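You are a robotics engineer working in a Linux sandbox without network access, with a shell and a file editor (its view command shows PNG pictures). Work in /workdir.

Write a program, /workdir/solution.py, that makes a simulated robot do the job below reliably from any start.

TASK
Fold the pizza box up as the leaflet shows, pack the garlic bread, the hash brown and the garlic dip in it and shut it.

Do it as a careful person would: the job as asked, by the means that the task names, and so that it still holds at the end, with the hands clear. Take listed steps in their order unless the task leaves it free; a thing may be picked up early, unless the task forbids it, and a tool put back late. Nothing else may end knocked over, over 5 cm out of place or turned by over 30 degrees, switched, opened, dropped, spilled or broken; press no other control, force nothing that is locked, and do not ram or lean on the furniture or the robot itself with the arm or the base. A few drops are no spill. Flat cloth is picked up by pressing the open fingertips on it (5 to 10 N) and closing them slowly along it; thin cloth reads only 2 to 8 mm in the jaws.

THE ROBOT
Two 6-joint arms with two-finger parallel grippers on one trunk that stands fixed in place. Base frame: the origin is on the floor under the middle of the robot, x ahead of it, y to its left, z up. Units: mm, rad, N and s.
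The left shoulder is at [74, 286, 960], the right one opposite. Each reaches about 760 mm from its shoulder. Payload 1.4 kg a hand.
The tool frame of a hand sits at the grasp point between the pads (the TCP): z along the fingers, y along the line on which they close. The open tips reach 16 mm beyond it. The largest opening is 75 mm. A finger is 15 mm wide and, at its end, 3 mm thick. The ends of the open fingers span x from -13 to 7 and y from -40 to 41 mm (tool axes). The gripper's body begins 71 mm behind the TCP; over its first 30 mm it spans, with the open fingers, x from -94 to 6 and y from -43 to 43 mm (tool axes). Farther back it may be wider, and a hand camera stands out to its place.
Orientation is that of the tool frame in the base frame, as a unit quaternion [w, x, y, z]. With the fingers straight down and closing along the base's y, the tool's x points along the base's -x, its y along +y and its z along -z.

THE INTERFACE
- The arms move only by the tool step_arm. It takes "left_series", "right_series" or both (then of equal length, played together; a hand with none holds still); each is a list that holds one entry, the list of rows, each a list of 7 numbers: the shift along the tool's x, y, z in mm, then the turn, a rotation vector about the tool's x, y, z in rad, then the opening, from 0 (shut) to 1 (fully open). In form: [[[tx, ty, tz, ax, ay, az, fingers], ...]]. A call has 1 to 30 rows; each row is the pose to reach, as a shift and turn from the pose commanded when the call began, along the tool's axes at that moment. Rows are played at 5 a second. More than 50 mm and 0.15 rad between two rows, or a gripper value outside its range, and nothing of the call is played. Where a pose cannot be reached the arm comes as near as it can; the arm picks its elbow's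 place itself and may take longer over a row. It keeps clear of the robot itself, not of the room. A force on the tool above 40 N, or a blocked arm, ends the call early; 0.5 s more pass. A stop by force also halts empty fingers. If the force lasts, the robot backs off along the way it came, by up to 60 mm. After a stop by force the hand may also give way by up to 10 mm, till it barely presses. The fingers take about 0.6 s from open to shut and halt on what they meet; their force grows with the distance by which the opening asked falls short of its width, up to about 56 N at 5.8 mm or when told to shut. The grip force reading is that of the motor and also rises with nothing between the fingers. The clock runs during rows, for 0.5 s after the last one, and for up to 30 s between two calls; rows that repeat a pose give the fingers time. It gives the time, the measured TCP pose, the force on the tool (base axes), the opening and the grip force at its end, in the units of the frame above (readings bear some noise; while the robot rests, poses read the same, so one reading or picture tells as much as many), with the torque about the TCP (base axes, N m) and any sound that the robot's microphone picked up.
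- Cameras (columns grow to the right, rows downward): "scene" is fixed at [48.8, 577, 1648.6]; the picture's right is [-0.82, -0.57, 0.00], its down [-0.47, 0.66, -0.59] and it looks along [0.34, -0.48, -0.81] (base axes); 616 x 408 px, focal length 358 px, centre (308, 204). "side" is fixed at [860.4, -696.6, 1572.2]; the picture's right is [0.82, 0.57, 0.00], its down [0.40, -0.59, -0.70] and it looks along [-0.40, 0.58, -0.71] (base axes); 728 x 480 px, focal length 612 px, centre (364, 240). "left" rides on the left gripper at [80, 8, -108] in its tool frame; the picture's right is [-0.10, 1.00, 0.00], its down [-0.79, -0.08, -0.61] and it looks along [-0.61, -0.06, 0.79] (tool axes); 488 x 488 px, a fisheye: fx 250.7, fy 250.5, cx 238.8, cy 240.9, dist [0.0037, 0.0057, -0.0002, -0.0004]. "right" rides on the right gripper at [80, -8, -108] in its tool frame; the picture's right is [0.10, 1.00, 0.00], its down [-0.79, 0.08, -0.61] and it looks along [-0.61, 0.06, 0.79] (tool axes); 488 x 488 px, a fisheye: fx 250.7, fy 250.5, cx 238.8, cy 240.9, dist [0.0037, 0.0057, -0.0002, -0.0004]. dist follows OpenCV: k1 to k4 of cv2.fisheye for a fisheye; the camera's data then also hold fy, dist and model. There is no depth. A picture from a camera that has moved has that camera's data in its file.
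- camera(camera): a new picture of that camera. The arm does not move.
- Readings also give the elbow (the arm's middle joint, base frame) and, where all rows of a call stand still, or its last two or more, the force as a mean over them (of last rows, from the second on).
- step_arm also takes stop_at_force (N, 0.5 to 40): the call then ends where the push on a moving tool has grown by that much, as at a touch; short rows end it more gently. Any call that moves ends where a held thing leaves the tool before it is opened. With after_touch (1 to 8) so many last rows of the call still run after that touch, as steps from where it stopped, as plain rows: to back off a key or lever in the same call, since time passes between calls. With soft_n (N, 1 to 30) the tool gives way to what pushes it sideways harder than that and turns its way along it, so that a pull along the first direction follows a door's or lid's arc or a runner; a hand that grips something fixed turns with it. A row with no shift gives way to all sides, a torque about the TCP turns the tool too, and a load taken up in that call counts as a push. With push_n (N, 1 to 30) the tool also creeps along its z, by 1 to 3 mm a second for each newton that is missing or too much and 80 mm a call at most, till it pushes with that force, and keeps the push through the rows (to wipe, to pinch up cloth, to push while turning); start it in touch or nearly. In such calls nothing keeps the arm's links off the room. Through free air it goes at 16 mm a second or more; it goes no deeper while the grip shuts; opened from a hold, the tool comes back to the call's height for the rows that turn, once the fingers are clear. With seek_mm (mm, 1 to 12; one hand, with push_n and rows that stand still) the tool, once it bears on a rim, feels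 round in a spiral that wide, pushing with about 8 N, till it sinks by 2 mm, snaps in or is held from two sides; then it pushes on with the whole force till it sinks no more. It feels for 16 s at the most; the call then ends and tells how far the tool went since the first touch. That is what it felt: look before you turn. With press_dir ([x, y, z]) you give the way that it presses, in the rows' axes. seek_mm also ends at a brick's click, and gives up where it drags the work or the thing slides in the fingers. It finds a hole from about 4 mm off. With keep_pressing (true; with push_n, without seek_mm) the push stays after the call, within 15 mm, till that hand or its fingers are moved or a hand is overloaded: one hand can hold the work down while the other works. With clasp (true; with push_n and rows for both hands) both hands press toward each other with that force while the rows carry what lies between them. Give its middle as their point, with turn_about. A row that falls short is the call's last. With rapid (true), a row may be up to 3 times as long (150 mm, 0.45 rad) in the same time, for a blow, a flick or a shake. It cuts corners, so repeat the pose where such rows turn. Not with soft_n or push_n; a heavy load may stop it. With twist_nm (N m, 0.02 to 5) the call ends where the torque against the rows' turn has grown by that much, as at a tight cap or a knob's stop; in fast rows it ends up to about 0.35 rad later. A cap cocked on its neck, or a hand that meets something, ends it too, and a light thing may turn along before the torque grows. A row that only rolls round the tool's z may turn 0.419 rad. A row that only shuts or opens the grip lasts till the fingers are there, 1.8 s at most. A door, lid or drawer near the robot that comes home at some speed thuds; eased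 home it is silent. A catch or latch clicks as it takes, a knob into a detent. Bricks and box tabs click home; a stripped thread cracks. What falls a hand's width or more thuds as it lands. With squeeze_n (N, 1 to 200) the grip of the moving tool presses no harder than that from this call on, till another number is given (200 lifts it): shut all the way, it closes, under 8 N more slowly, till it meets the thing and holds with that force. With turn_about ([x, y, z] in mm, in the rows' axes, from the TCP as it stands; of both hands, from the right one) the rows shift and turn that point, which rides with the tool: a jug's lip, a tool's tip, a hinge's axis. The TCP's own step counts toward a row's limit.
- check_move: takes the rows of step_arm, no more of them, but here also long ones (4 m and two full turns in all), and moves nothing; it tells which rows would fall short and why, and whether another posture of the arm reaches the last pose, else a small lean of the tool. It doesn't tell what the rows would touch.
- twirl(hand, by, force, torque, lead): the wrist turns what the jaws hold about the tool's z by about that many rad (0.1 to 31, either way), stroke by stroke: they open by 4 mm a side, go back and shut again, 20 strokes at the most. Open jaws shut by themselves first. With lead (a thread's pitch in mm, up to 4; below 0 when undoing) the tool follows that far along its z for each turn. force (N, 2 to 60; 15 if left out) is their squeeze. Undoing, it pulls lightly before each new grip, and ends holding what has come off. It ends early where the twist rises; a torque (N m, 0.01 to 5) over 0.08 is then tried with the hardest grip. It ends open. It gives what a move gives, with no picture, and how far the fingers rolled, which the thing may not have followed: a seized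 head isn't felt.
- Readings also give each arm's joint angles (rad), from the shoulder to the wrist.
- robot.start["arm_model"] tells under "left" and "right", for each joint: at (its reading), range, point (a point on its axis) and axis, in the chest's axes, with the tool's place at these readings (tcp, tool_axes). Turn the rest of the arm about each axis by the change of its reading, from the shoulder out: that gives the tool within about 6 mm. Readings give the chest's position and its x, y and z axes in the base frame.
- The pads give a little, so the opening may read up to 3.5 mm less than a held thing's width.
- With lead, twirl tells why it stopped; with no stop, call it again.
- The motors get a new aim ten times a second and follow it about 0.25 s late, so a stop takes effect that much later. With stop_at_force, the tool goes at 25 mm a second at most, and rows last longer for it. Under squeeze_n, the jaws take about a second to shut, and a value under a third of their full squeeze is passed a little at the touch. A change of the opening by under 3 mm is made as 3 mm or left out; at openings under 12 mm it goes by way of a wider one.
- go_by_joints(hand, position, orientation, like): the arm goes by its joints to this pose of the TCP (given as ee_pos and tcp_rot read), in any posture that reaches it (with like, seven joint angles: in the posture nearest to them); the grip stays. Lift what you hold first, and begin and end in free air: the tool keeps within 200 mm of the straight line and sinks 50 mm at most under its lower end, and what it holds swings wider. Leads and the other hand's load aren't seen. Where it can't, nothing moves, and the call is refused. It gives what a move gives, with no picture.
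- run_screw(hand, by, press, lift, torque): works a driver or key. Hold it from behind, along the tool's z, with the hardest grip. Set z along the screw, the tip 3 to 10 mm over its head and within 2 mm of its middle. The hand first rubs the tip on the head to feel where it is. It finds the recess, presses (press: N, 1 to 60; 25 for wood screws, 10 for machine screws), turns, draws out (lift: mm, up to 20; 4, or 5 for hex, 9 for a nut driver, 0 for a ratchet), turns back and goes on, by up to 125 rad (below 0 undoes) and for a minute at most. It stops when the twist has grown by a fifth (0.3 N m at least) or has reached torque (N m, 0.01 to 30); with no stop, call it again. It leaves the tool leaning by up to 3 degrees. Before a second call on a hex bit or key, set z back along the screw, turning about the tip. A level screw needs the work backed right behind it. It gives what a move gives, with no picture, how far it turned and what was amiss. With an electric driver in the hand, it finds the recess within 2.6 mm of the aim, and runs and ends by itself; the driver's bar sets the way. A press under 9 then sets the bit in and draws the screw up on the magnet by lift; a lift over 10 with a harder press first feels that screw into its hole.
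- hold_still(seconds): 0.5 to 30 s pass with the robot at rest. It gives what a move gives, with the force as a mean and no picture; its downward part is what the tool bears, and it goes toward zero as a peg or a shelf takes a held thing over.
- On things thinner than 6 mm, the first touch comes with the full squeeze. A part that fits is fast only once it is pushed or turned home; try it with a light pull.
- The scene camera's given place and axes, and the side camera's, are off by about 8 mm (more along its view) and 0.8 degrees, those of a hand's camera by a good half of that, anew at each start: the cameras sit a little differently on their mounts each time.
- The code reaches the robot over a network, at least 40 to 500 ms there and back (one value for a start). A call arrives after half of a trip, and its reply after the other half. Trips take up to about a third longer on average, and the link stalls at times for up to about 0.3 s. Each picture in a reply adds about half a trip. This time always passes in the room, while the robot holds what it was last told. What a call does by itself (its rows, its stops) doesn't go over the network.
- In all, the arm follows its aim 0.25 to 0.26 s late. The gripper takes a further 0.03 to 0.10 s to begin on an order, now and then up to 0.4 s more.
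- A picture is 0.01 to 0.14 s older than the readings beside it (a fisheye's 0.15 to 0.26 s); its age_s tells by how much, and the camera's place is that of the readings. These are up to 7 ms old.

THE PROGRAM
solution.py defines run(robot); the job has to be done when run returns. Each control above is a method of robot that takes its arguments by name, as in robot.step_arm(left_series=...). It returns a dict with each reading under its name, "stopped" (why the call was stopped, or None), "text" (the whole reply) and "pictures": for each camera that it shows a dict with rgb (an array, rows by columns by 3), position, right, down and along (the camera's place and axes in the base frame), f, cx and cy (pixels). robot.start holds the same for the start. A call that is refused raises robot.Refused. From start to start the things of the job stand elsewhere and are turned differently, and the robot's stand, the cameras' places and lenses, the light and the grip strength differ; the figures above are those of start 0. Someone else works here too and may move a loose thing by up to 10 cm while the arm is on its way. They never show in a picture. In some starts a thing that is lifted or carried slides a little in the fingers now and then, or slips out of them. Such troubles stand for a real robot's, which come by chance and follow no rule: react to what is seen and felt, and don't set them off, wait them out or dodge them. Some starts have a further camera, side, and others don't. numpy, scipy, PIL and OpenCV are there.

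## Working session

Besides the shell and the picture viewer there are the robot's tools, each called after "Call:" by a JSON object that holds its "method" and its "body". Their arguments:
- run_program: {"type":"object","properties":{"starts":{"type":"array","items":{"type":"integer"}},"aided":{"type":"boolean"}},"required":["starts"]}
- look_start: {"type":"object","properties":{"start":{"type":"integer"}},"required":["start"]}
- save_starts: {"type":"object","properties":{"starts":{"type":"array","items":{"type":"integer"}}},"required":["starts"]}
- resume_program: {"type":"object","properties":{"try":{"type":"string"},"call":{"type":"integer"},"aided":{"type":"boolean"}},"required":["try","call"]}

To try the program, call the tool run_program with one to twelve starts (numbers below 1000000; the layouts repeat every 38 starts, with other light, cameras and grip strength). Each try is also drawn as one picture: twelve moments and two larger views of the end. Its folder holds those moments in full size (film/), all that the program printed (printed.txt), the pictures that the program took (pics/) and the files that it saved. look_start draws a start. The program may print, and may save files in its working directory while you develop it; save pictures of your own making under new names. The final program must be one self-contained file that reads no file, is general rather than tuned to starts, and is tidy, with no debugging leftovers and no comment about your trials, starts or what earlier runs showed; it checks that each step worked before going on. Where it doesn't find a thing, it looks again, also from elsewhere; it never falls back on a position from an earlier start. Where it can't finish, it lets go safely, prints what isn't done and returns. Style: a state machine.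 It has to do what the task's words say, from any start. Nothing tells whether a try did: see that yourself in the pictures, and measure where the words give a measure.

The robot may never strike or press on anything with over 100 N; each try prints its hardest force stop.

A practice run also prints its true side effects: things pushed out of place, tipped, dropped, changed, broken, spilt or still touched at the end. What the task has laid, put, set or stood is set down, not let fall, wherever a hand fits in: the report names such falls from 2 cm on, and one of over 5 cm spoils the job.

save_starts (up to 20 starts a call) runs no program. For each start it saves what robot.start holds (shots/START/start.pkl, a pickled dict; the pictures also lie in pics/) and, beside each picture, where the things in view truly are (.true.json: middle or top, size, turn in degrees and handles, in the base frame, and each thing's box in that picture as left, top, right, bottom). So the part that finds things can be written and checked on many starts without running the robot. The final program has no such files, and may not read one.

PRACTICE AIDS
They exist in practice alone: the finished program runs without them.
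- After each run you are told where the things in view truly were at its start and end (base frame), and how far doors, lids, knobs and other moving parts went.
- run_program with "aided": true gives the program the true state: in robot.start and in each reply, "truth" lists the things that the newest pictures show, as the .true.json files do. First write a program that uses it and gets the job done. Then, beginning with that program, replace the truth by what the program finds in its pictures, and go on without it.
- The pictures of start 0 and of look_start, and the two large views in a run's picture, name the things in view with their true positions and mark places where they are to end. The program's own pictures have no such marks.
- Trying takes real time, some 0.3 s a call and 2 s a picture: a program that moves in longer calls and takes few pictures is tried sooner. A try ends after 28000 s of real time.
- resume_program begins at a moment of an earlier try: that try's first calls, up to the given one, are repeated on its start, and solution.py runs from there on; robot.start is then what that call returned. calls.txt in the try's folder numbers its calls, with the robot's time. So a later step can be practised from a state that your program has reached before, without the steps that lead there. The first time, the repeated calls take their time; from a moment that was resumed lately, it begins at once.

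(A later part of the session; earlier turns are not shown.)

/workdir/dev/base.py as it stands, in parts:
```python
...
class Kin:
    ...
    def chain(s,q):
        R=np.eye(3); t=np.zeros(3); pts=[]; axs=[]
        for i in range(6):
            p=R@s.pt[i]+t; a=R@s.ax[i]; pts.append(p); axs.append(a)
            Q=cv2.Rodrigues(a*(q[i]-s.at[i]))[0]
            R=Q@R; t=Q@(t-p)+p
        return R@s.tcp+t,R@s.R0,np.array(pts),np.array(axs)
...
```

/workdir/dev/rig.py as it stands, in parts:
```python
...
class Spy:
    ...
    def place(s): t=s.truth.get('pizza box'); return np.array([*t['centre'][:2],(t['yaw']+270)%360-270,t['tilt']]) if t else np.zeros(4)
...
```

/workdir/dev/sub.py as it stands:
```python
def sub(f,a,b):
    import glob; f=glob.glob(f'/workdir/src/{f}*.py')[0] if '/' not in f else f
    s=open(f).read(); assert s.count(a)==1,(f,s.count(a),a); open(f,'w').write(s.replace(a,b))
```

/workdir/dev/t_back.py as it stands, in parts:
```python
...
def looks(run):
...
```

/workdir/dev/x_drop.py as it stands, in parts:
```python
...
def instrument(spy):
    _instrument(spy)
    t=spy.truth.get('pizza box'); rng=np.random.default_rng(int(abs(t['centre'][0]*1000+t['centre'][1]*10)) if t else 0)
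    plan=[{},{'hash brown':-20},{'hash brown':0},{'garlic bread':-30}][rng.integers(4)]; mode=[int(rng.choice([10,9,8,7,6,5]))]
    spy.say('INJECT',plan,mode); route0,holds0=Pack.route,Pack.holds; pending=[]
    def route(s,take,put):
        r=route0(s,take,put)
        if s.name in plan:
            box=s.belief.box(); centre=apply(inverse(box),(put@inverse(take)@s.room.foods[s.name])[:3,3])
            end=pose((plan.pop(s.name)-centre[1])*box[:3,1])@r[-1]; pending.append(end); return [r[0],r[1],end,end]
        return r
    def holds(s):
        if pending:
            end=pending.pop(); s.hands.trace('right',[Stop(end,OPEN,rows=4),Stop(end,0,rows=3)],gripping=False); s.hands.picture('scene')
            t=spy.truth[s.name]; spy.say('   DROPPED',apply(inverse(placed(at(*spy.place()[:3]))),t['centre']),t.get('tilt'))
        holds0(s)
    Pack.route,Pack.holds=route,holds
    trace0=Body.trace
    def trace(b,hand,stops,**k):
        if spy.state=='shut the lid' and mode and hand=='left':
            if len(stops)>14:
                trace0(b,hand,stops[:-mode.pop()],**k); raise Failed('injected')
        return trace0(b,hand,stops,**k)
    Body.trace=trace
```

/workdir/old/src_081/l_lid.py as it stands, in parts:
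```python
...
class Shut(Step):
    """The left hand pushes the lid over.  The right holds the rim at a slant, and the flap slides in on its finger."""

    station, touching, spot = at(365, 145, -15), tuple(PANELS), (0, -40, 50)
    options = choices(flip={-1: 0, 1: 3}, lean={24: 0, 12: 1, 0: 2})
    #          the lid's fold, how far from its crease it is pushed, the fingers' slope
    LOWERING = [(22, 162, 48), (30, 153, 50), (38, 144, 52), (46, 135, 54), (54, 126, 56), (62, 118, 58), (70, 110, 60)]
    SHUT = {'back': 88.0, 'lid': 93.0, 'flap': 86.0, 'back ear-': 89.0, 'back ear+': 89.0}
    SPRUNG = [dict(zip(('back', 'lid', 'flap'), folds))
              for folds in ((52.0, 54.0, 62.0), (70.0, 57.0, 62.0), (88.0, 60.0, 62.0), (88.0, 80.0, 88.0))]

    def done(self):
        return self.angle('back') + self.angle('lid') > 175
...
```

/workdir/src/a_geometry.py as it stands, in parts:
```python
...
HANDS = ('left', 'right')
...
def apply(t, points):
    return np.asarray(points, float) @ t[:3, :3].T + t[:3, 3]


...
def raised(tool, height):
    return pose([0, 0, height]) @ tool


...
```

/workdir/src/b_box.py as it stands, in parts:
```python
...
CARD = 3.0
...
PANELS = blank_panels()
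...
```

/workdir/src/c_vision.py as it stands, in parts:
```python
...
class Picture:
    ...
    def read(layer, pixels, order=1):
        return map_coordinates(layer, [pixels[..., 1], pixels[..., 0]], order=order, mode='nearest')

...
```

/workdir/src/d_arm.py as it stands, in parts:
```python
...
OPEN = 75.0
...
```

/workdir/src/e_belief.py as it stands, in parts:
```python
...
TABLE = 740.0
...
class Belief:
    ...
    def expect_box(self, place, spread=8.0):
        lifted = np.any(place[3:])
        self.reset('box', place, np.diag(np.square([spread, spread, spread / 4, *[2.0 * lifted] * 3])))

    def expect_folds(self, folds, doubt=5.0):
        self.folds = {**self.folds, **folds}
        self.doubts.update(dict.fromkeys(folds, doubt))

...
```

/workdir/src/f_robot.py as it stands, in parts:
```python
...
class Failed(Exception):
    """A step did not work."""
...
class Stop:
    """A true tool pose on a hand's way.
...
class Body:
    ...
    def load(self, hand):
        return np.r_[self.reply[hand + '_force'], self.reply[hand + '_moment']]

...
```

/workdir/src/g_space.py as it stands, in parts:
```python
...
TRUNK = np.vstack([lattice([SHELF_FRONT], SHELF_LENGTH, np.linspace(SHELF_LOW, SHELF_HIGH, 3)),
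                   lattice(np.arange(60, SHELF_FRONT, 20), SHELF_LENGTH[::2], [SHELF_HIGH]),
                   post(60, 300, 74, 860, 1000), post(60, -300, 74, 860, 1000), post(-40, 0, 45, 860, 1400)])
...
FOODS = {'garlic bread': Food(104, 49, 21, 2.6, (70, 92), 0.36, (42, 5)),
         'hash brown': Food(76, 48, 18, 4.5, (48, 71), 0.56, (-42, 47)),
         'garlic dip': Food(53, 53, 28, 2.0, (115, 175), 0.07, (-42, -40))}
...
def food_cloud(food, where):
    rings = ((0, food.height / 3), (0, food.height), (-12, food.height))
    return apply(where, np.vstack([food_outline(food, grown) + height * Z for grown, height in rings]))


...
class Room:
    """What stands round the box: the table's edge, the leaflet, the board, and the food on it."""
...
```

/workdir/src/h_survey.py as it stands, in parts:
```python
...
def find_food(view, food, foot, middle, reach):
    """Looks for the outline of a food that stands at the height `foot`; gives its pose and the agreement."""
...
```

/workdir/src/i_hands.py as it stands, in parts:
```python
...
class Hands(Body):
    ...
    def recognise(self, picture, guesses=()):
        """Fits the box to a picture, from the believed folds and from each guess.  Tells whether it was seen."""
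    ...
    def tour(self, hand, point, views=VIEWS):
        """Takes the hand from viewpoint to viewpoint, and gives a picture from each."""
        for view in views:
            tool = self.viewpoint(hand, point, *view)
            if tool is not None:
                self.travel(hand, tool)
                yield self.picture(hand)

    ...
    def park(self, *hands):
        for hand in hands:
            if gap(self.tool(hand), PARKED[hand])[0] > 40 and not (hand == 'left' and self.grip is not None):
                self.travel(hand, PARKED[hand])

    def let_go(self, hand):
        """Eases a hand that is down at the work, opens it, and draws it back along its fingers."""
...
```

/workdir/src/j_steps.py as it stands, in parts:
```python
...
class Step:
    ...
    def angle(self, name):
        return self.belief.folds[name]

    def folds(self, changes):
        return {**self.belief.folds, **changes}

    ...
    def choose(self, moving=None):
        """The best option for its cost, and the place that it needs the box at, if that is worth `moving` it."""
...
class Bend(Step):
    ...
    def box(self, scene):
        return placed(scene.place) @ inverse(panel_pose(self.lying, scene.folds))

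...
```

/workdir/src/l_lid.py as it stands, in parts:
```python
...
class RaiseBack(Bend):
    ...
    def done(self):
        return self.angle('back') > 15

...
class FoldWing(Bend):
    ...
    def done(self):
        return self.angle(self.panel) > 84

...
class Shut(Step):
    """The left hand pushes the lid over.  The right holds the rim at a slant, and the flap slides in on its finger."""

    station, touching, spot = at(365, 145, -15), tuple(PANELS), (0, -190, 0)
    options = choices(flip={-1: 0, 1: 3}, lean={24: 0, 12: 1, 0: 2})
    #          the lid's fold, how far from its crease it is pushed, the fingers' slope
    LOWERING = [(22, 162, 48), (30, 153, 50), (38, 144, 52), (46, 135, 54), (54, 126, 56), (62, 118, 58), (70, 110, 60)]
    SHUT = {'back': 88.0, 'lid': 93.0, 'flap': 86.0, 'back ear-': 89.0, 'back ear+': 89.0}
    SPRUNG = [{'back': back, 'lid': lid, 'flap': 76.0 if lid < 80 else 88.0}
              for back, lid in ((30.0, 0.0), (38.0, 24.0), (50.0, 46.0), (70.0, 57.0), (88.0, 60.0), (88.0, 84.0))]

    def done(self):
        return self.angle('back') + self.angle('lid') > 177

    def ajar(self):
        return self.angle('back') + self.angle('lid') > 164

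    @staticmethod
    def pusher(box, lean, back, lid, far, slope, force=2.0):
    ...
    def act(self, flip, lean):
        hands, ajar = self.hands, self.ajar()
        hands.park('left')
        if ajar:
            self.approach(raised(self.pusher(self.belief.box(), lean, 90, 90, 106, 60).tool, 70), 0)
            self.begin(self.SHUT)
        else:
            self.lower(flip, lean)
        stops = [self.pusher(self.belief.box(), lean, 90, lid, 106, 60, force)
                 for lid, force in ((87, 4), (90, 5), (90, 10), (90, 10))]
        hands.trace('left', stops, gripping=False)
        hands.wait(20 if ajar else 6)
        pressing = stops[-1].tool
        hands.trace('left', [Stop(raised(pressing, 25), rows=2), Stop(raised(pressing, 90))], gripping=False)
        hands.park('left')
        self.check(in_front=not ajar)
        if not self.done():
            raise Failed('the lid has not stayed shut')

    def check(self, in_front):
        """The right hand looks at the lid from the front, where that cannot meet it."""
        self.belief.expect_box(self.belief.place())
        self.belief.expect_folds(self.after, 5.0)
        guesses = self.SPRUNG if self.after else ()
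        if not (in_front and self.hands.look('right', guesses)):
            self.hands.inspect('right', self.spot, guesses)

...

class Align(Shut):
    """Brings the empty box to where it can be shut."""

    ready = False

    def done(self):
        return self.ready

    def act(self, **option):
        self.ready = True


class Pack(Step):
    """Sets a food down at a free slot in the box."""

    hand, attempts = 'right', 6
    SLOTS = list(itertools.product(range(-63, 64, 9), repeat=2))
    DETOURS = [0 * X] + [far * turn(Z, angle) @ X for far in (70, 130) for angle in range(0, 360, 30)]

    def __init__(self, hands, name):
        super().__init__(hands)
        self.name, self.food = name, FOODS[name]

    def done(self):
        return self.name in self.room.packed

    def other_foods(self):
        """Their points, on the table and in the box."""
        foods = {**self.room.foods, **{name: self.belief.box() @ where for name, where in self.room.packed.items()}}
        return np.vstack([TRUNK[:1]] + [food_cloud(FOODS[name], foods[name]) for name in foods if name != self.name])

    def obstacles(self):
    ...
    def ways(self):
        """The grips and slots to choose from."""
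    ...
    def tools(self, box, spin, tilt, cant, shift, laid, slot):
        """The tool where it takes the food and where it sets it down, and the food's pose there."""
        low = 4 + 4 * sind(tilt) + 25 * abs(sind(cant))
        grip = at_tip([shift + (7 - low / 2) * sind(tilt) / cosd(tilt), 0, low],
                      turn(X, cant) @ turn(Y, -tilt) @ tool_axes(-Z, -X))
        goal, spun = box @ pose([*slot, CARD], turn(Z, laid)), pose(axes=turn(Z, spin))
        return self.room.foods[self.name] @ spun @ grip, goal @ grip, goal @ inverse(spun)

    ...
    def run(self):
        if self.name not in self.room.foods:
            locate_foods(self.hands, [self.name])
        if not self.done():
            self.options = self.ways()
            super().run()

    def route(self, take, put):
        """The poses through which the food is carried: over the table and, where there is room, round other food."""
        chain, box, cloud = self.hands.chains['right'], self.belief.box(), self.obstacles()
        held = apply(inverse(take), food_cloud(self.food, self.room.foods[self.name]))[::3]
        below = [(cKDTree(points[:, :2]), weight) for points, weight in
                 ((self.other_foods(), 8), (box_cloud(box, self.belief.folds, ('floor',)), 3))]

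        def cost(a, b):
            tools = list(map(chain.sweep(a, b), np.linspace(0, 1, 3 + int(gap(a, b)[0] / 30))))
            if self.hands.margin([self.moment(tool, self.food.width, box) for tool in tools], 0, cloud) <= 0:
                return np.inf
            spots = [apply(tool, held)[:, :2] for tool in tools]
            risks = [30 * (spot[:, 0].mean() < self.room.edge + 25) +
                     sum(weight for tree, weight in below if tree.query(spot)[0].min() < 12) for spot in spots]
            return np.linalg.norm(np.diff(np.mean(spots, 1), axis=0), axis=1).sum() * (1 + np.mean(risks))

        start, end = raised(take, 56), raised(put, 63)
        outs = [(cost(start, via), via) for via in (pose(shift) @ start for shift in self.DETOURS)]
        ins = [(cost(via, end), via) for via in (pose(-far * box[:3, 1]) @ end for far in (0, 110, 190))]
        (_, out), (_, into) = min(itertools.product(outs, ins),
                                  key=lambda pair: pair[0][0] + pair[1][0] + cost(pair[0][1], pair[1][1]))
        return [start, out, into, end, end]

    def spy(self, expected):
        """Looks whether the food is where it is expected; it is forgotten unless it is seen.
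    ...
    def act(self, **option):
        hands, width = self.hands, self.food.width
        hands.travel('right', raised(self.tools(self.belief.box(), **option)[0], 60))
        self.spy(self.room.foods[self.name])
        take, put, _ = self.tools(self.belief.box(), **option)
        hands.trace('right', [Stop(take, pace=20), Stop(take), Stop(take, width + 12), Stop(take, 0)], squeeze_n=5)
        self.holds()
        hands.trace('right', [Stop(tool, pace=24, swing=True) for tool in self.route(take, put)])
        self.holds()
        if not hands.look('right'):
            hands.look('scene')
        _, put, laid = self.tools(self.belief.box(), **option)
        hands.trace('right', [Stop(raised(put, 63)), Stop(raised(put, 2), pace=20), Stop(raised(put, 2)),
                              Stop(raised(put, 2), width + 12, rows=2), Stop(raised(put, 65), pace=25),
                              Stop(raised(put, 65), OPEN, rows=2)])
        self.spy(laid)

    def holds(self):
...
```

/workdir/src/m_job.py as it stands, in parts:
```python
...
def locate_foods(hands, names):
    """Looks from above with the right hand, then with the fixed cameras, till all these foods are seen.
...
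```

View /workdir/view/m.png

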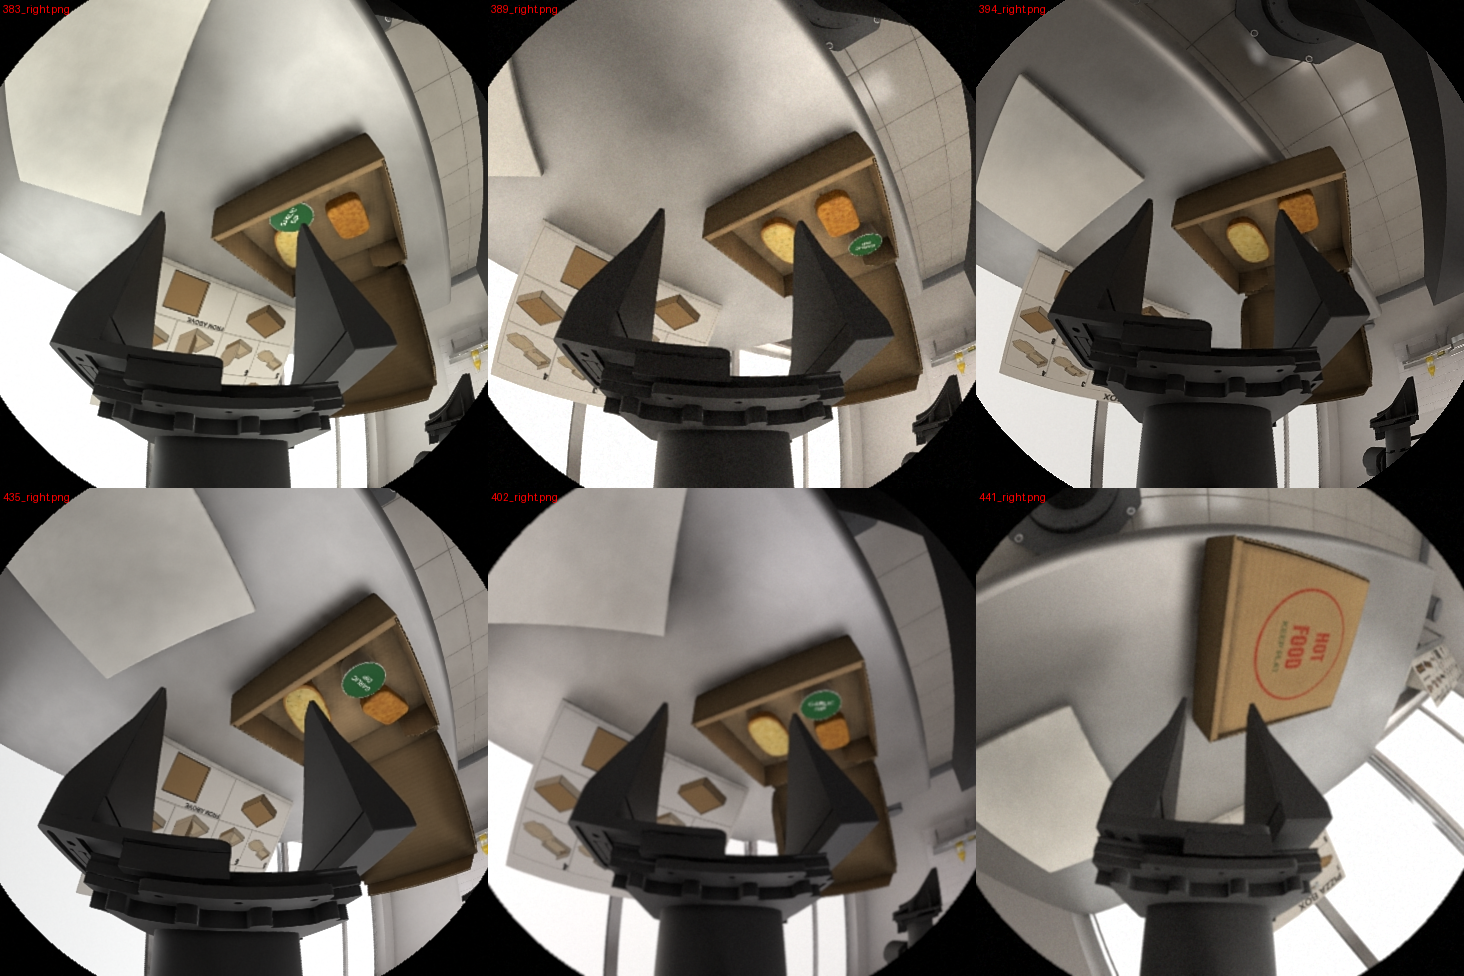

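```bash
cd /workdir && cp -r src old/src_082 && python3 - <<'P'
exec(open('dev/sub.py').read())
sub('l_', '''tuple(PANELS), (0, -190, 0)
''','''tuple(PANELS), (0, -40, 50)
''')
sub('l_', '''    SPRUNG = [{'back': back, 'lid': lid, 'flap': 76.0 if lid < 80 else 88.0}
              for back, lid in ((30.0, 0.0), (38.0, 24.0), (50.0, 46.0), (70.0, 57.0), (88.0, 60.0), (88.0, 84.0))]
''','''    AJAR = {**SHUT, 'lid': 84.0}
    SPRUNG = [{'back': back, 'lid': lid, 'flap': 76.0}
              for back, lid in ((30.0, 0.0), (42.0, 27.0), (48.0, 44.0), (70.0, 57.0), (88.0, 60.0))]
''')
sub('l_', '''        self.check(in_front=not ajar)
''','''        self.check([] if ajar else [hands.picture('right')])
''')
s=open('src/l_lid.py').read()
a=s.index("    def check(self, in_front):"); b=s.index("class Align")
s=s[:a]+'''    def shows_food(self, picture):
        view = self.hands.view(picture)
        return any(find_food(view, FOODS[name], TABLE + CARD, (self.belief.box() @ where)[:2, 3], 24)[1] > 0.58
                   for name, where in self.room.packed.items())

    def check(self, pictures=()):
        """The right hand looks at the lid from the front, where that cannot meet it.  If food shows, it is open."""
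        hands = self.hands
        self.belief.expect_box(self.belief.place())
        for picture in itertools.chain(pictures, hands.tour('right', apply(self.belief.box(), [0, -190, 0]))):
            guesses = self.SPRUNG if self.shows_food(picture) else [self.SHUT, self.AJAR, *self.SPRUNG]
            self.belief.expect_folds(guesses[0], 5.0)
            if hands.recognise(picture, guesses[1:]):
                return
        raise Failed('the lid is not to be seen')

    def recover(self):
        if self.after:
            for hand in HANDS[::-1]:
                self.hands.let_go(hand)
            self.hands.park('left')
            self.check()
        else:
            super().recover()


'''+s[b:]
open('src/l_lid.py','w').write(s)
sub('l_', '''    """Sets a food down at a free slot in the box."""

    hand, attempts = 'right', 6
''','''    """Sets a food down at a free slot in the box.  One that has slipped in is taken up again, if it can be."""

    hand, attempts, settled = 'right', 8, False
''')
sub('l_', '''        return self.name in self.room.packed

    def other_foods(self):
        """Their points, on the table and in the box."""
        foods = {**self.room.foods, **{name: self.belief.box() @ where for name, where in self.room.packed.items()}}
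        return np.vstack([TRUNK[:1]] + [food_cloud(FOODS[name], foods[name]) for name in foods if name != self.name])
''','''        return self.settled and self.name in self.room.packed

    def places(self):
        """The poses of the foods, on the table and in the box."""
        return {**self.room.foods, **{name: self.belief.box() @ where for name, where in self.room.packed.items()}}

    def other_foods(self):
        return np.vstack([TRUNK[:1]] + [food_cloud(FOODS[name], where) for name, where in self.places().items()
                                        if name != self.name])
''')
sub('l_', '''        return self.room.foods[self.name] @ spun @ grip''','''        return self.places()[self.name] @ spun @ grip''')
sub('l_', '''        if self.name not in self.room.foods:
            locate_foods(self.hands, [self.name])
        if not self.done():
            self.options = self.ways()
            super().run()
''','''        if self.name not in self.places():
            locate_foods(self.hands, [self.name])
        self.options = self.ways()
        if self.name in self.room.packed and (self.settled or self.choose() is None):
            self.settled = True
        else:
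            self.settled = False
            super().run()
''')
sub('l_', '''food_cloud(self.food, self.room.foods[self.name]))[::3]''','''food_cloud(self.food, self.places()[self.name]))[::3]''')
sub('l_', '''        self.spy(self.room.foods[self.name])''','''        self.spy(self.places()[self.name])''')
sub('l_', '''                              Stop(raised(put, 65), OPEN, rows=2)])
        self.spy(laid)''','''                              Stop(raised(put, 65), OPEN, rows=2)])
        self.settled = True
        self.spy(laid)''')
P
grep -n "room.foods\|room.packed" src/*.py | cut -c1-150; sed -n '/^def find_food/,/^$/p' src/h_survey.py >/dev/null; cat > dev/t_shut.py <<'P'
exec(open('/workdir/dev/t_back.py').read().split("if __name__")[0])
for run in sys.argv[1:]:
    D=pickle.load(open(f'/workdir/runs/{run}/log.pkl','rb')); d=pickle.loads(D['snaps'][max(D['snaps'])]); out=[]
    for st,L,make in looks(run):
        if st=='shut the lid' and L['guesses'] and L['camera']=='right':
            h,p=make(); b=h.belief; h.room=Room(); h.room.packed=d['room']['packed']; s=Shut(h); v=h.view(p)
            sc=[round(find_food(v,FOODS[n],TABLE+CARD,(b.box()@w)[:2,3],24)[1],2) for n,w in h.room.packed.items()]
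            g=s.SPRUNG if s.shows_food(p) else [s.SHUT,s.AJAR,*s.SPRUNG]; b.expect_folds(g[0],5.); ok=h.recognise(p,g[1:])
            out.append('%s T%.0f %s %.0f+%.0f=%.1f'%(' '.join(map(str,sc)),L['true']['lid'],'ok' if ok else 'NO',b.folds['back'],b.folds['lid'],b.folds['back']+b.folds['lid']))
    print(run[-4:],' | '.join(out),flush=True)
P
dev/mk; (python3 dev/t_shut.py $(cd runs; ls -d 082_*) > /tmp/a.txt 2>&1 &  python3 dev/t_shut.py $(cd runs; ls -d 079_*) 081_start3052 081_start3071 > /tmp/b.txt 2>&1; wait); cat /tmp/a.txt /tmp/b.txt; awk 'length>120{print FILENAME":"FNR}' src/*.py
```

```text
src/l_lid.py:177:                   for name, where in self.room.packed.items())
src/l_lid.py:224:        return self.settled and self.name in self.room.packed
src/l_lid.py:228:        return {**self.room.foods, **{name: self.belief.box() @ where for name, where in self.room.packed.items()}}
src/l_lid.py:278:        if self.name in self.room.packed and (self.settled or self.choose() is None):
src/m_job.py:90:        spots = np.array([where[:2, 3] for where in room.foods.values()])
3073 0.71 0.6 0.74 T42 ok 46+43=88.6 | 0.16 0.0 0.0 T94 ok 89+94=182.8
3074 0.39 0.77 0.65 T46 ok 49+29=78.8
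3077 0.49 0.74 0.91 T25 ok 41+26=67.3
3078 0.42 0.73 0.0 T37 ok 45+42=87.4 | 0.43 0.73 0.0 T39 ok 44+43=87.0 | 0.16 0.0 0.0 T93 ok 90+93=183.1
3080 0.86 0.4 0.62 T40 ok 45+42=87.4 | 0.14 0.0 0.0 T94 ok 90+94=183.1
3082 0.76 0.4 0.64 T44 ok 48+44=92.4 | 0.13 0.01 0.0 T94 ok 89+93=181.9
3084 0.72 0.61 0.13 T43 ok 48+44=91.3
3086 0.51 0.76 0.97 T25 ok 40+40=80.3 | 0.14 0.01 0.0 T94 ok 90+94=183.3
3087 0.49 0.75 0.98 T31 ok 42+41=83.0
3091 0.75 0.58 0.77 T42 ok 46+44=89.5 | 0.14 0.0 0.0 T94 ok 90+88=178.6
3093 0.64 0.65 0.84 T30 ok 43+29=72.1
3097 0.67 0.65 0.13 T46 ok 48+46=93.8 | 0.06 0.01 0.0 T94 ok 89+94=183.1
1067 0.14 0.0 0.0 T93 ok 89+92=181.7
2014 0.15 0.0 0.0 T94 ok 90+89=178.8
2015 0.13 0.0 0.0 T94 ok 89+90=179.2
2016 0.15 0.0 0.0 T94 ok 88+94=182.2
2018 0.15 0.0 0.0 T94 ok 90+94=183.4
2020 0.15 0.0 0.0 T94 ok 90+86=176.2
2029 0.13 0.0 0.0 T94 ok 89+93=181.8
2030 0.15 0.0 0.0 T94 ok 89+90=179.0
2036 0.13 0.0 0.0 T94 ok 89+90=179.1
2037 0.15 0.01 0.0 T94 ok 90+94=183.8
2040 0.13 0.0 0.0 T94 ok 91+88=179.6
2046 0.14 0.0 0.0 T94 ok 90+89=179.0
3052 0.83 0.78 0.98 T21 ok 33+17=50.1
3071 0.86 0.77 0.98 T19 ok 31+15=46.0
```

```bash
cd /workdir && python3 - <<'P'
exec(open('dev/sub.py').read())
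sub('l_', '''24)[1] > 0.58''','''24)[1] > 0.4''')
sub('l_', '''self.angle('lid') > 177''','''self.angle('lid') > 176''')
sub('l_', '''        if self.name in self.room.packed and (self.settled or self.choose() is None):
            self.settled = True
        else:
            self.settled = False
            super().run()
''','''        inside = self.name in self.room.packed
        leave = inside and (self.settled or self.choose() is None)
        self.settled = inside
        if not leave:
            super().run()
''')
P
sed -n 40,70p dev/dry.py | cut -c1-220
```

```text
        if V: OUT.append(' '.join(map(str,('\n ',STATE[0],'|',type(step).__name__,*c[0].values(),'' if c[1] is None else 'GO %s'%c[1][:4],'m%.0f'%m,'%.1fs'%(time.time()-t)))))
        elif c[1] is None and (m<5 or cost>=5): OUT.append('%s:m%.0f/c%.0f'%(STATE[0].replace(' the','')+('(%s)'%type(step).__name__ if isinstance(step,(Drag,Carry)) else ''),m,cost))
        MOVES[0]+=c[1] is not None
    return c
Step.choose=choose; adv0=Job.advance
def advance(job,state): STATE[0]=state; return adv0(job,state)
RNG=np.random.default_rng(0); NOISY='-n' in sys.argv; rev0=Step.review
def review(step,place,*a,**k):
    if NOISY:
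        held=step.hands.grip is not None
        place=place+at(*(RNG.normal(size=3)*([2,2,1] if held else [4,4,2] if isinstance(step,Drag) else [7,7,2.5])))
        if isinstance(step,RaiseBack): step.after=dict(step.after,back=RNG.uniform(22,30),lid=RNG.uniform(5,17))
        if isinstance(step,StartSide): step.after={step.panel:RNG.uniform(24,42)}
    return rev0(step,place,*a,**k)
Step.review=review
Job.advance=advance
if __name__=='__main__':
    V='-v' in sys.argv
    for S in [int(a) for a in sys.argv[1:] if a[0]!='-']:
        N=S%38; RNG=np.random.default_rng(S)
        OUT=[]; MOVES=[0]; fake=Fake(N); t0=time.time(); job=Job(fake); job.withdraw=lambda:None
        import io; buf=io.StringIO()
        with contextlib.redirect_stdout(buf), contextlib.suppress(KeyboardInterrupt): job.run()
        print(S,N,'e%d'%EDGE[N],'t%.0f moves %d cpu %.0f'%(fake.r['t'],MOVES[0],time.time()-t0),*OUT,buf.getvalue().replace('The box is folded, packed and shut.','OK').strip(),flush=True)
```

```bash
cd /workdir && python3 - <<'P'
s=open('dev/dry.py').read()
if 'Shut.check' not in s:
    s=s.replace("Job.advance=advance\nif","Shut.check=lambda step,pictures=():step.belief.expect_folds(step.SHUT,2.)\nHands.picture=lambda h,c:None\nJob.advance=advance\nif")
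    open('dev/dry.py','w').write(s)
s=open('dev/x_drop.py').read()
s=s.replace("[{},{'hash brown':-20},{'hash brown':0},{'garlic bread':-30}][rng.integers(4)]","[{'garlic bread':20,'hash brown':-70},{'hash brown':-20},{'hash brown':10,'garlic dip':-30},{'garlic bread':-40}][rng.integers(4)]")
open('dev/x_drop.py','w').write(s)
P
dev/mk && timeout 400 python3 dev/dry.py 5 2>&1 | tail -5 | cut -c1-300; dev/mk -x dev/x_drop.py
```

```text
5 5 e260 t565 moves 5 cpu 26 OK
```

Call:
{"method": "run_program", "body": {"starts": [3099,3102,3103,3105,3108,3112,3113,3114,3115,3117,3119,3120], "aided": true}}

```text
start 3099: the program ran to its end; ended at 979 s after 361 calls; force stops 0; side effects: none; picture: runs/083_start3099/film.png
truly, at the start (base frame, mm): pizza box middle [426.0, 124.0, 741.0], turned 30.0 degrees; garlic bread middle [619.0, -184.0, 760.0], turned -25.0 degrees; pizza box inside top [425.0, 126.0, 743.0], turned 30.0 degrees; hash brown middle [567.0, -258.0, 759.0], turned -35.0 degrees; garlic dip middle [544.0, -340.0, 764.0], turned -17.0 degrees; pizza box left side middle [317.0, 61.0, 741.0], turned to 0.0 degrees (shut 90.0, open 0.0); pizza box left back ear middle [252.0, 173.0, 741.0], turned to 0.0 degrees (shut 90.0, open 0.0); pizza box left front ear middle [384.0, -53.0, 741.0], turned to 0.0 degrees (shut 90.0, open 0.0); pizza box back wall middle [360.0, 237.0, 741.0], turned to -0.0 degrees (shut 90.0, open 0.0); pizza box front wall middle [492.0, 11.0, 741.0], turned to -0.0 degrees (shut 90.0, open 0.0); pizza box wall top middle [506.0, -13.0, 741.0], turned to 0.0 degrees (shut 90.0, open 0.0); pizza box inner wall middle [519.0, -36.0, 741.0], turned to 0.0 degrees (shut 90.0, open 0.0); pizza box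 right side middle [535.0, 187.0, 741.0], turned to 0.0 degrees (shut 90.0, open 0.0); pizza box left lid wing middle [195.0, 290.0, 741.0], turned to 0.0 degrees (shut 90.0, open 0.0); pizza box right back ear middle [469.0, 300.0, 741.0], turned to 0.0 degrees (shut 90.0, open 0.0); pizza box lid middle [297.0, 346.0, 741.0], turned to 0.0 degrees (shut 90.0, open 0.0)
truly, at the end (base frame, mm): pizza box middle [384.0, 147.0, 741.0], turned -6.0 degrees; garlic bread middle [429.0, 146.0, 753.0], turned 69.0 degrees; pizza box inside top [384.0, 148.0, 743.0], turned -6.0 degrees; hash brown middle [347.0, 194.0, 752.0], turned 68.0 degrees; garlic dip middle [338.0, 112.0, 757.0], turned 86.0 degrees; pizza box left back ear middle [322.0, 258.0, 766.0], turned to 89.4 degrees (shut 90.0, open 0.0); pizza box back wall middle [396.0, 254.0, 766.0], turned to 87.5 degrees (shut 90.0, open 0.0); pizza box left lid wing middle [289.0, 162.0, 767.0], turned to 91.7 degrees (shut 90.0, open 0.0); pizza box left side middle [283.0, 158.0, 766.0], turned to 89.9 degrees (shut 90.0, open 0.0); pizza box right back ear middle [470.0, 241.0, 766.0], turned to 89.4 degrees (shut 90.0, open 0.0); pizza box lid middle [385.0, 154.0, 786.0], turned to 94.4 degrees (shut 90.0, open 0.0); order board middle [578.0, -259.0, 745.0], turned -29.0 degrees
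truly, parts that move: pizza box left side turns from 90 (shut) to 0 (open) degrees: 0 at the start, -0.1 to 133 on the way, 89.9 at the end; pizza box left back ear turns from 90 (shut) to 0 (open) degrees: 0 at the start, -0.5 to 149 on the way, 89.4 at the end; pizza box left front ear turns from 90 (shut) to 0 (open) degrees: 0 at the start, 0 to 149.1 on the way, 89.6 at the end; pizza box back wall turns from 90 (shut) to 0 (open) degrees: -0 at the start, -0.6 to 90.5 on the way, 87.5 at the end; pizza box front wall turns from 90 (shut) to 0 (open) degrees: -0 at the start, -2.4 to 90.5 on the way, 89.4 at the end; pizza box wall top turns from 90 (shut) to 0 (open) degrees: 0 at the start, 0 to 100.8 on the way, 92.8 at the end; pizza box inner wall turns from 90 (shut) to 0 (open) degrees: 0 at the start, -1.5 to 111.3 on the way, 86.4 at the end; pizza box right side turns from 90 (shut) to 0 (open) degrees: 0 at the start, -0.1 to 150.3 on the way, 89.9 at the end
pack the hash brown: the right hand does not hold the hash brown (opening 0 mm)
shut the lid: injected
The box is folded, packed and shut.

start 3102: the program ran to its end; ended at 1144 s after 378 calls; force stops 0; side effects: order bread was dropped, not set down; garlic bread was let fall 6 cm into its place; hash brown was let fall 4 cm into its place; picture: runs/083_start3102/film.png
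truly, at the start (base frame, mm): pizza box middle [325.0, 222.0, 741.0], turned 1.0 degrees; garlic bread middle [385.0, -100.0, 760.0], turned -4.0 degrees; pizza box inside top [325.0, 224.0, 743.0], turned 1.0 degrees; hash brown middle [363.0, -188.0, 759.0], turned -14.0 degrees; garlic dip middle [371.0, -273.0, 764.0], turned 4.0 degrees; pizza box front wall middle [326.0, 91.0, 741.0], turned to -0.0 degrees (shut 90.0, open 0.0); pizza box wall top middle [327.0, 64.0, 741.0], turned to 0.0 degrees (shut 90.0, open 0.0); pizza box left side middle [199.0, 221.0, 741.0], turned to 0.0 degrees (shut 90.0, open 0.0); pizza box left front ear middle [201.0, 88.0, 741.0], turned to -0.0 degrees (shut 90.0, open 0.0); pizza box inner wall middle [327.0, 37.0, 741.0], turned to 0.0 degrees (shut 90.0, open 0.0); pizza box right side middle [450.0, 224.0, 741.0], turned to 0.0 degrees (shut 90.0, open 0.0); pizza box right front ear middle [452.0, 91.0, 741.0], turned to -0.0 degrees (shut 90.0, open 0.0); order board middle [373.0, -184.0, 745.0], turned -8.0 degrees; pizza box back wall middle [323.0, 353.0, 741.0], turned to -0.0 degrees (shut 90.0, open 0.0); pizza box left back ear middle [198.0, 351.0, 741.0], turned to 0.0 degrees (shut 90.0, open 0.0); pizza box right back ear middle [448.0, 354.0, 741.0], turned to 0.0 degrees (shut 90.0, open 0.0)
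truly, at the end (base frame, mm): pizza box middle [372.0, 114.0, 741.0], turned -16.0 degrees; garlic bread middle [413.0, 104.0, 753.0], turned 73.0 degrees; pizza box inside top [372.0, 116.0, 743.0], turned -16.0 degrees; hash brown middle [320.0, 69.0, 752.0], turned 72.0 degrees; garlic dip middle [337.0, 152.0, 757.0], turned 19.0 degrees; pizza box left back ear middle [328.0, 234.0, 766.0], turned to 89.5 degrees (shut 90.0, open 0.0); order board middle [373.0, -185.0, 745.0], turned -8.0 degrees; pizza box back wall middle [401.0, 217.0, 766.0], turned to 88.5 degrees (shut 90.0, open 0.0); pizza box left lid wing middle [279.0, 142.0, 777.0], turned to 90.7 degrees (shut 90.0, open 0.0); pizza box left side middle [274.0, 142.0, 766.0], turned to 89.8 degrees (shut 90.0, open 0.0); pizza box right back ear middle [472.0, 193.0, 765.0], turned to 89.5 degrees (shut 90.0, open 0.0); pizza box lid middle [374.0, 120.0, 795.0], turned to 88.3 degrees (shut 90.0, open 0.0)
truly, parts that move: pizza box front wall turns from 90 (shut) to 0 (open) degrees: -0 at the start, -2 to 90.5 on the way, 89.4 at the end; pizza box wall top turns from 90 (shut) to 0 (open) degrees: 0 at the start, 0 to 97.8 on the way, 93.8 at the end; pizza box left side turns from 90 (shut) to 0 (open) degrees: 0 at the start, 0 to 133.3 on the way, 89.8 at the end; pizza box left front ear turns from 90 (shut) to 0 (open) degrees: -0 at the start, -0 to 149.6 on the way, 89.6 at the end; pizza box inner wall turns from 90 (shut) to 0 (open) degrees: 0 at the start, 0 to 110.1 on the way, 85.3 at the end; pizza box right side turns from 90 (shut) to 0 (open) degrees: 0 at the start, -0.2 to 150 on the way, 90 at the end; pizza box right front ear turns from 90 (shut) to 0 (open) degrees: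 -0 at the start, -37.2 to 146.3 on the way, 89.6 at the end; pizza box back wall turns from 90 (shut) to 0 (open) degrees: -0 at the start, -0.2 to 90.6 on the way, 88.5 at the end
pack the garlic bread: the right hand does not hold the garlic bread (opening 0 mm)
pack the hash brown: the right hand does not hold the hash brown (opening 0 mm)
pack the hash brown: the hash brown has moved
shut the lid: injected
The box is folded, packed and shut.

start 3103: the program ran to its end; ended at 702 s after 281 calls; force stops 1, the hardest at 44 N; side effects: none; picture: runs/083_start3103/film.png
truly, at the start (base frame, mm): pizza box middle [431.0, 259.0, 741.0], turned 29.0 degrees; garlic bread middle [504.0, -70.0, 760.0], turned 15.0 degrees; pizza box inside top [430.0, 260.0, 743.0], turned 29.0 degrees; hash brown middle [512.0, -160.0, 759.0], turned 5.0 degrees; garlic dip middle [548.0, -237.0, 764.0], turned 23.0 degrees; pizza box left side middle [322.0, 197.0, 741.0], turned to 0.0 degrees (shut 90.0, open 0.0); pizza box left back ear middle [258.0, 310.0, 741.0], turned to 0.0 degrees (shut 90.0, open 0.0); pizza box left front ear middle [387.0, 82.0, 741.0], turned to 0.0 degrees (shut 90.0, open 0.0); pizza box back wall middle [367.0, 373.0, 741.0], turned to -0.0 degrees (shut 90.0, open 0.0); pizza box front wall middle [495.0, 145.0, 741.0], turned to -0.0 degrees (shut 90.0, open 0.0); pizza box wall top middle [509.0, 121.0, 741.0], turned to 0.0 degrees (shut 90.0, open 0.0); pizza box inner wall middle [522.0, 98.0, 741.0], turned to 0.0 degrees (shut 90.0, open 0.0); pizza box right side middle [540.0, 321.0, 741.0], turned to 0.0 degrees (shut 90.0, open 0.0); pizza box left lid wing middle [202.0, 428.0, 741.0], turned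 to 0.0 degrees (shut 90.0, open 0.0); pizza box right back ear middle [476.0, 434.0, 741.0], turned to 0.0 degrees (shut 90.0, open 0.0); pizza box lid middle [305.0, 482.0, 741.0], turned to 0.0 degrees (shut 90.0, open 0.0)
truly, at the end (base frame, mm): pizza box middle [380.0, 158.0, 741.0], turned -22.0 degrees; garlic bread middle [504.0, -70.0, 760.0], turned 15.0 degrees; pizza box inside top [381.0, 159.0, 743.0], turned -22.0 degrees; hash brown middle [512.0, -160.0, 759.0], turned 5.0 degrees; garlic dip middle [548.0, -237.0, 764.0], turned 23.0 degrees; pizza box left lid wing middle [363.0, 427.0, 811.0], turned to 0.5 degrees (shut 90.0, open 0.0); pizza box lid flap middle [510.0, 482.0, 862.0], turned to 0.0 degrees (shut 90.0, open 0.0); pizza box lid middle [470.0, 381.0, 809.0], turned to -2.4 degrees (shut 90.0, open 0.0); pizza box left back ear middle [350.0, 283.0, 765.0], turned to 87.1 degrees (shut 90.0, open 0.0); pizza box back wall middle [428.0, 277.0, 753.0], turned to 28.5 degrees (shut 90.0, open 0.0); pizza box left side middle [286.0, 196.0, 766.0], turned to 90.5 degrees (shut 90.0, open 0.0); pizza box right lid wing middle [579.0, 340.0, 811.0], turned to 1.1 degrees (shut 90.0, open 0.0); pizza box right back ear middle [489.0, 228.0, 766.0], turned to 84.7 degrees (shut 90.0, open 0.0); order board middle [521.0, -153.0, 745.0], turned 11.0 degrees
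truly, parts that move: pizza box left side turns from 90 (shut) to 0 (open) degrees: 0 at the start, -0.1 to 133.3 on the way, 90.5 at the end; pizza box left back ear turns from 90 (shut) to 0 (open) degrees: 0 at the start, -0.4 to 148.3 on the way, 87.1 at the end; pizza box left front ear turns from 90 (shut) to 0 (open) degrees: 0 at the start, 0 to 149.5 on the way, 89.6 at the end; pizza box back wall turns from 90 (shut) to 0 (open) degrees: -0 at the start, -0.9 to 85.9 on the way, 28.5 at the end; pizza box front wall turns from 90 (shut) to 0 (open) degrees: -0 at the start, -2 to 90.5 on the way, 89.4 at the end; pizza box wall top turns from 90 (shut) to 0 (open) degrees: 0 at the start, 0 to 96.9 on the way, 94.5 at the end; pizza box inner wall turns from 90 (shut) to 0 (open) degrees: 0 at the start, 0 to 110.4 on the way, 84.6 at the end; pizza box right side turns from 90 (shut) to 0 (open) degrees: 0 at the start, -0.1 to 149.8 on the way, 89.8 at the end
fold the first wing: the box is not seen where it was
fold the first wing: the box is not seen where it was
fold the first wing: the box is not seen where it was
fold the first wing: the box is not seen where it was
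fold the first wing: the box is not seen where it was
Giving up: cannot fold the first wing.  Not done: fold the first wing, fold the second wing, put the box down, fold the flap, set the box ready, pack the garlic bread, pack the hash brown, pack the garlic dip, shut the lid.
put the box down: the left arm stopped: stopped in row 5 (left hand): the force on the tool passed its limit at 44 N (the readings are from after the stop); the commanded pose is now the measured one

start 3105: the program ran to its end; ended at 1109 s after 416 calls; force stops 2, the hardest at 52 N; side effects: order hash was dropped, not set down; order dip was dropped, not set down; hash brown was let fall 6 cm into its place; garlic dip was let fall 6 cm into its place; picture: runs/083_start3105/film.png
truly, at the start (base frame, mm): pizza box middle [491.0, 102.0, 741.0], turned 24.0 degrees; garlic bread middle [591.0, -237.0, 760.0], turned -64.0 degrees; pizza box inside top [490.0, 103.0, 743.0], turned 24.0 degrees; hash brown middle [504.0, -262.0, 759.0], turned -74.0 degrees; garlic dip middle [435.0, -311.0, 764.0], turned -56.0 degrees; pizza box left back ear middle [324.0, 170.0, 741.0], turned to 0.0 degrees (shut 90.0, open 0.0); pizza box left side middle [376.0, 51.0, 741.0], turned to 0.0 degrees (shut 90.0, open 0.0); pizza box back wall middle [439.0, 221.0, 741.0], turned to -0.0 degrees (shut 90.0, open 0.0); pizza box left lid wing middle [281.0, 293.0, 741.0], turned to 0.0 degrees (shut 90.0, open 0.0); pizza box left front ear middle [429.0, -70.0, 741.0], turned to -0.0 degrees (shut 90.0, open 0.0); pizza box lid middle [388.0, 336.0, 741.0], turned to 0.0 degrees (shut 90.0, open 0.0); pizza box front wall middle [543.0, -18.0, 741.0], turned to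 -0.0 degrees (shut 90.0, open 0.0); pizza box wall top middle [554.0, -43.0, 741.0], turned to 0.0 degrees (shut 90.0, open 0.0); pizza box right back ear middle [554.0, 271.0, 741.0], turned to 0.0 degrees (shut 90.0, open 0.0); pizza box right side middle [606.0, 152.0, 741.0], turned to 0.0 degrees (shut 90.0, open 0.0); pizza box inner wall middle [565.0, -68.0, 741.0], turned to 0.0 degrees (shut 90.0, open 0.0)
truly, at the end (base frame, mm): pizza box middle [373.0, 120.0, 741.0], turned -14.0 degrees; garlic bread middle [417.0, 113.0, 753.0], turned 76.0 degrees; pizza box inside top [373.0, 122.0, 743.0], turned -14.0 degrees; hash brown middle [344.0, 178.0, 752.0], turned 76.0 degrees; garlic dip middle [324.0, 90.0, 757.0], turned 53.0 degrees; pizza box left back ear middle [326.0, 239.0, 765.0], turned to 89.5 degrees (shut 90.0, open 0.0); pizza box back wall middle [399.0, 224.0, 766.0], turned to 88.7 degrees (shut 90.0, open 0.0); order board middle [513.0, -269.0, 745.0], turned -68.0 degrees; pizza box left lid wing middle [280.0, 147.0, 767.0], turned to 90.6 degrees (shut 90.0, open 0.0); pizza box left side middle [274.0, 145.0, 766.0], turned to 90.1 degrees (shut 90.0, open 0.0); pizza box right back ear middle [470.0, 203.0, 766.0], turned to 89.5 degrees (shut 90.0, open 0.0); pizza box lid middle [374.0, 126.0, 786.0], turned to 93.2 degrees (shut 90.0, open 0.0)
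truly, parts that move: pizza box left back ear turns from 90 (shut) to 0 (open) degrees: 0 at the start, -0.5 to 148.9 on the way, 89.5 at the end; pizza box left side turns from 90 (shut) to 0 (open) degrees: 0 at the start, -0.1 to 133.2 on the way, 90.1 at the end; pizza box back wall turns from 90 (shut) to 0 (open) degrees: -0 at the start, -0.4 to 90.5 on the way, 88.7 at the end; pizza box left lid wing turns from 90 (shut) to 0 (open) degrees: 0 at the start, -0.2 to 154.2 on the way, 90.6 at the end; pizza box left front ear turns from 90 (shut) to 0 (open) degrees: -0 at the start, -0 to 149.4 on the way, 89.6 at the end; pizza box lid turns from 90 (shut) to 0 (open) degrees: 0 at the start, -2.1 to 93.2 on the way, 93.2 at the end; pizza box front wall turns from 90 (shut) to 0 (open) degrees: -0 at the start, -2.1 to 90.5 on the way, 89.4 at the end; pizza box wall top turns from 90 (shut) to 0 (open) degrees: 0 at the start, -0.1 to 100.4 on the way, 93.8 at the end
pack the hash brown: the right hand does not hold the hash brown (opening 0 mm)
pack the garlic dip: the right hand does not hold the garlic dip (opening 0 mm)
shut the lid: injected
shut the lid: the left arm stopped: stopped in row 21 (left hand): the force on the tool passed its limit at 40 N (the readings are from after the stop); the commanded pose is now the measured one
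shut the lid: the left arm stopped: stopped in row 12 (left hand): the force on the tool passed its limit at 52 N (the readings are from after the stop); the commanded pose is now the measured one
The box is folded, packed and shut.

start 3108: the program ran to its end; ended at 1147 s after 391 calls; force stops 0; side effects: order bread was dropped, not set down; garlic bread was let fall 6 cm into its place; picture: runs/083_start3108/film.png
truly, at the start (base frame, mm): pizza box middle [380.0, 109.0, 741.0], turned -30.0 degrees; garlic bread middle [495.0, -252.0, 760.0], turned -56.0 degrees; pizza box inside top [381.0, 111.0, 743.0], turned -30.0 degrees; hash brown middle [412.0, -289.0, 759.0], turned -66.0 degrees; garlic dip middle [351.0, -348.0, 764.0], turned -48.0 degrees; pizza box front wall middle [315.0, -4.0, 741.0], turned to -0.0 degrees (shut 90.0, open 0.0); pizza box left side middle [271.0, 172.0, 741.0], turned to 0.0 degrees (shut 90.0, open 0.0); pizza box wall top middle [301.0, -28.0, 741.0], turned to -0.0 degrees (shut 90.0, open 0.0); pizza box left front ear middle [205.0, 57.0, 741.0], turned to -0.0 degrees (shut 90.0, open 0.0); pizza box inner wall middle [287.0, -51.0, 741.0], turned to 0.0 degrees (shut 90.0, open 0.0); pizza box right side middle [489.0, 46.0, 741.0], turned to 0.0 degrees (shut 90.0, open 0.0); pizza box right front ear middle [422.0, -68.0, 741.0], turned to -0.0 degrees (shut 90.0, open 0.0); pizza box back wall middle [446.0, 222.0, 741.0], turned to -0.0 degrees (shut 90.0, open 0.0); order board middle [422.0, -295.0, 745.0], turned -60.0 degrees; pizza box left back ear middle [337.0, 285.0, 741.0], turned to 0.0 degrees (shut 90.0, open 0.0); pizza box right back ear middle [554.0, 159.0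, 741.0], turned to 0.0 degrees (shut 90.0, open 0.0)
truly, at the end (base frame, mm): pizza box middle [374.0, 120.0, 741.0], turned -15.0 degrees; garlic bread middle [414.0, 112.0, 753.0], turned 75.0 degrees; pizza box inside top [375.0, 122.0, 743.0], turned -15.0 degrees; hash brown middle [341.0, 164.0, 752.0], turned 75.0 degrees; garlic dip middle [322.0, 92.0, 757.0], turned 47.0 degrees; order board middle [422.0, -295.0, 745.0], turned -60.0 degrees; pizza box left back ear middle [329.0, 240.0, 766.0], turned to 89.4 degrees (shut 90.0, open 0.0); pizza box back wall middle [402.0, 224.0, 766.0], turned to 87.5 degrees (shut 90.0, open 0.0); pizza box left lid wing middle [282.0, 150.0, 767.0], turned to 92.2 degrees (shut 90.0, open 0.0); pizza box left side middle [276.0, 147.0, 766.0], turned to 89.8 degrees (shut 90.0, open 0.0); pizza box right back ear middle [473.0, 201.0, 766.0], turned to 89.4 degrees (shut 90.0, open 0.0); pizza box lid middle [376.0, 127.0, 786.0], turned to 94.4 degrees (shut 90.0, open 0.0)
truly, parts that move: pizza box front wall turns from 90 (shut) to 0 (open) degrees: -0 at the start, -2.5 to 90.5 on the way, 89.4 at the end; pizza box left side turns from 90 (shut) to 0 (open) degrees: 0 at the start, -0.2 to 134.5 on the way, 89.8 at the end; pizza box wall top turns from 90 (shut) to 0 (open) degrees: -0 at the start, -0 to 100.9 on the way, 94 at the end; pizza box left front ear turns from 90 (shut) to 0 (open) degrees: -0 at the start, -0 to 148.7 on the way, 89.6 at the end; pizza box inner wall turns from 90 (shut) to 0 (open) degrees: 0 at the start, -0.9 to 109.9 on the way, 85.2 at the end; pizza box right side turns from 90 (shut) to 0 (open) degrees: 0 at the start, -0.2 to 149.8 on the way, 89.8 at the end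; pizza box right front ear turns from 90 (shut) to 0 (open) degrees: -0 at the start, -36.2 to 146.5 on the way, 89.6 at the end; pizza box back wall turns from 90 (shut) to 0 (open) degrees: -0 at the start, -0.5 to 90.5 on the way, 87.5 at the end
pack the garlic bread: the right hand does not hold the garlic bread (opening 0 mm)
pack the hash brown: the right hand does not hold the hash brown (opening 0 mm)
shut the lid: injected
The box is folded, packed and shut.

start 3112: the program ran to its end; ended at 1023 s after 388 calls; force stops 0; side effects: order hash was dropped, not set down; order dip was dropped, not set down; hash brown was let fall 6 cm into its place; garlic dip was let fall 6 cm into its place; picture: runs/083_start3112/film.png
truly, at the start (base frame, mm): pizza box middle [409.0, 217.0, 741.0], turned 8.0 degrees; garlic bread middle [380.0, -212.0, 760.0], turned 116.0 degrees; pizza box inside top [409.0, 219.0, 743.0], turned 8.0 degrees; hash brown middle [468.0, -188.0, 759.0], turned 106.0 degrees; garlic dip middle [537.0, -138.0, 764.0], turned 124.0 degrees; pizza box left front ear middle [304.0, 68.0, 741.0], turned to -0.0 degrees (shut 90.0, open 0.0); pizza box left side middle [285.0, 199.0, 741.0], turned to 0.0 degrees (shut 90.0, open 0.0); pizza box front wall middle [428.0, 88.0, 741.0], turned to -0.0 degrees (shut 90.0, open 0.0); pizza box wall top middle [432.0, 61.0, 741.0], turned to 0.0 degrees (shut 90.0, open 0.0); pizza box inner wall middle [436.0, 34.0, 741.0], turned to 0.0 degrees (shut 90.0, open 0.0); pizza box left back ear middle [266.0, 328.0, 741.0], turned to 0.0 degrees (shut 90.0, open 0.0); pizza box right front ear middle [552.0, 104.0, 741.0], turned to -0.0 degrees (shut 90.0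, open 0.0); pizza box back wall middle [390.0, 347.0, 741.0], turned to -0.0 degrees (shut 90.0, open 0.0); pizza box right side middle [534.0, 235.0, 741.0], turned to 0.0 degrees (shut 90.0, open 0.0); pizza box right back ear middle [515.0, 364.0, 741.0], turned to 0.0 degrees (shut 90.0, open 0.0); order board middle [459.0, -180.0, 745.0], turned 112.0 degrees
truly, at the end (base frame, mm): pizza box middle [372.0, 126.0, 741.0], turned -14.0 degrees; garlic bread middle [415.0, 123.0, 753.0], turned -104.0 degrees; pizza box inside top [372.0, 128.0, 743.0], turned -14.0 degrees; hash brown middle [343.0, 176.0, 752.0], turned -105.0 degrees; garlic dip middle [324.0, 98.0, 757.0], turned -127.0 degrees; pizza box left back ear middle [326.0, 245.0, 766.0], turned to 89.4 degrees (shut 90.0, open 0.0); pizza box back wall middle [399.0, 230.0, 766.0], turned to 87.5 degrees (shut 90.0, open 0.0); order board middle [459.0, -180.0, 745.0], turned 112.0 degrees; pizza box left lid wing middle [280.0, 155.0, 767.0], turned to 91.9 degrees (shut 90.0, open 0.0); pizza box left side middle [274.0, 152.0, 766.0], turned to 89.9 degrees (shut 90.0, open 0.0); pizza box right back ear middle [470.0, 208.0, 766.0], turned to 89.4 degrees (shut 90.0, open 0.0); pizza box lid middle [374.0, 133.0, 786.0], turned to 94.4 degrees (shut 90.0, open 0.0)
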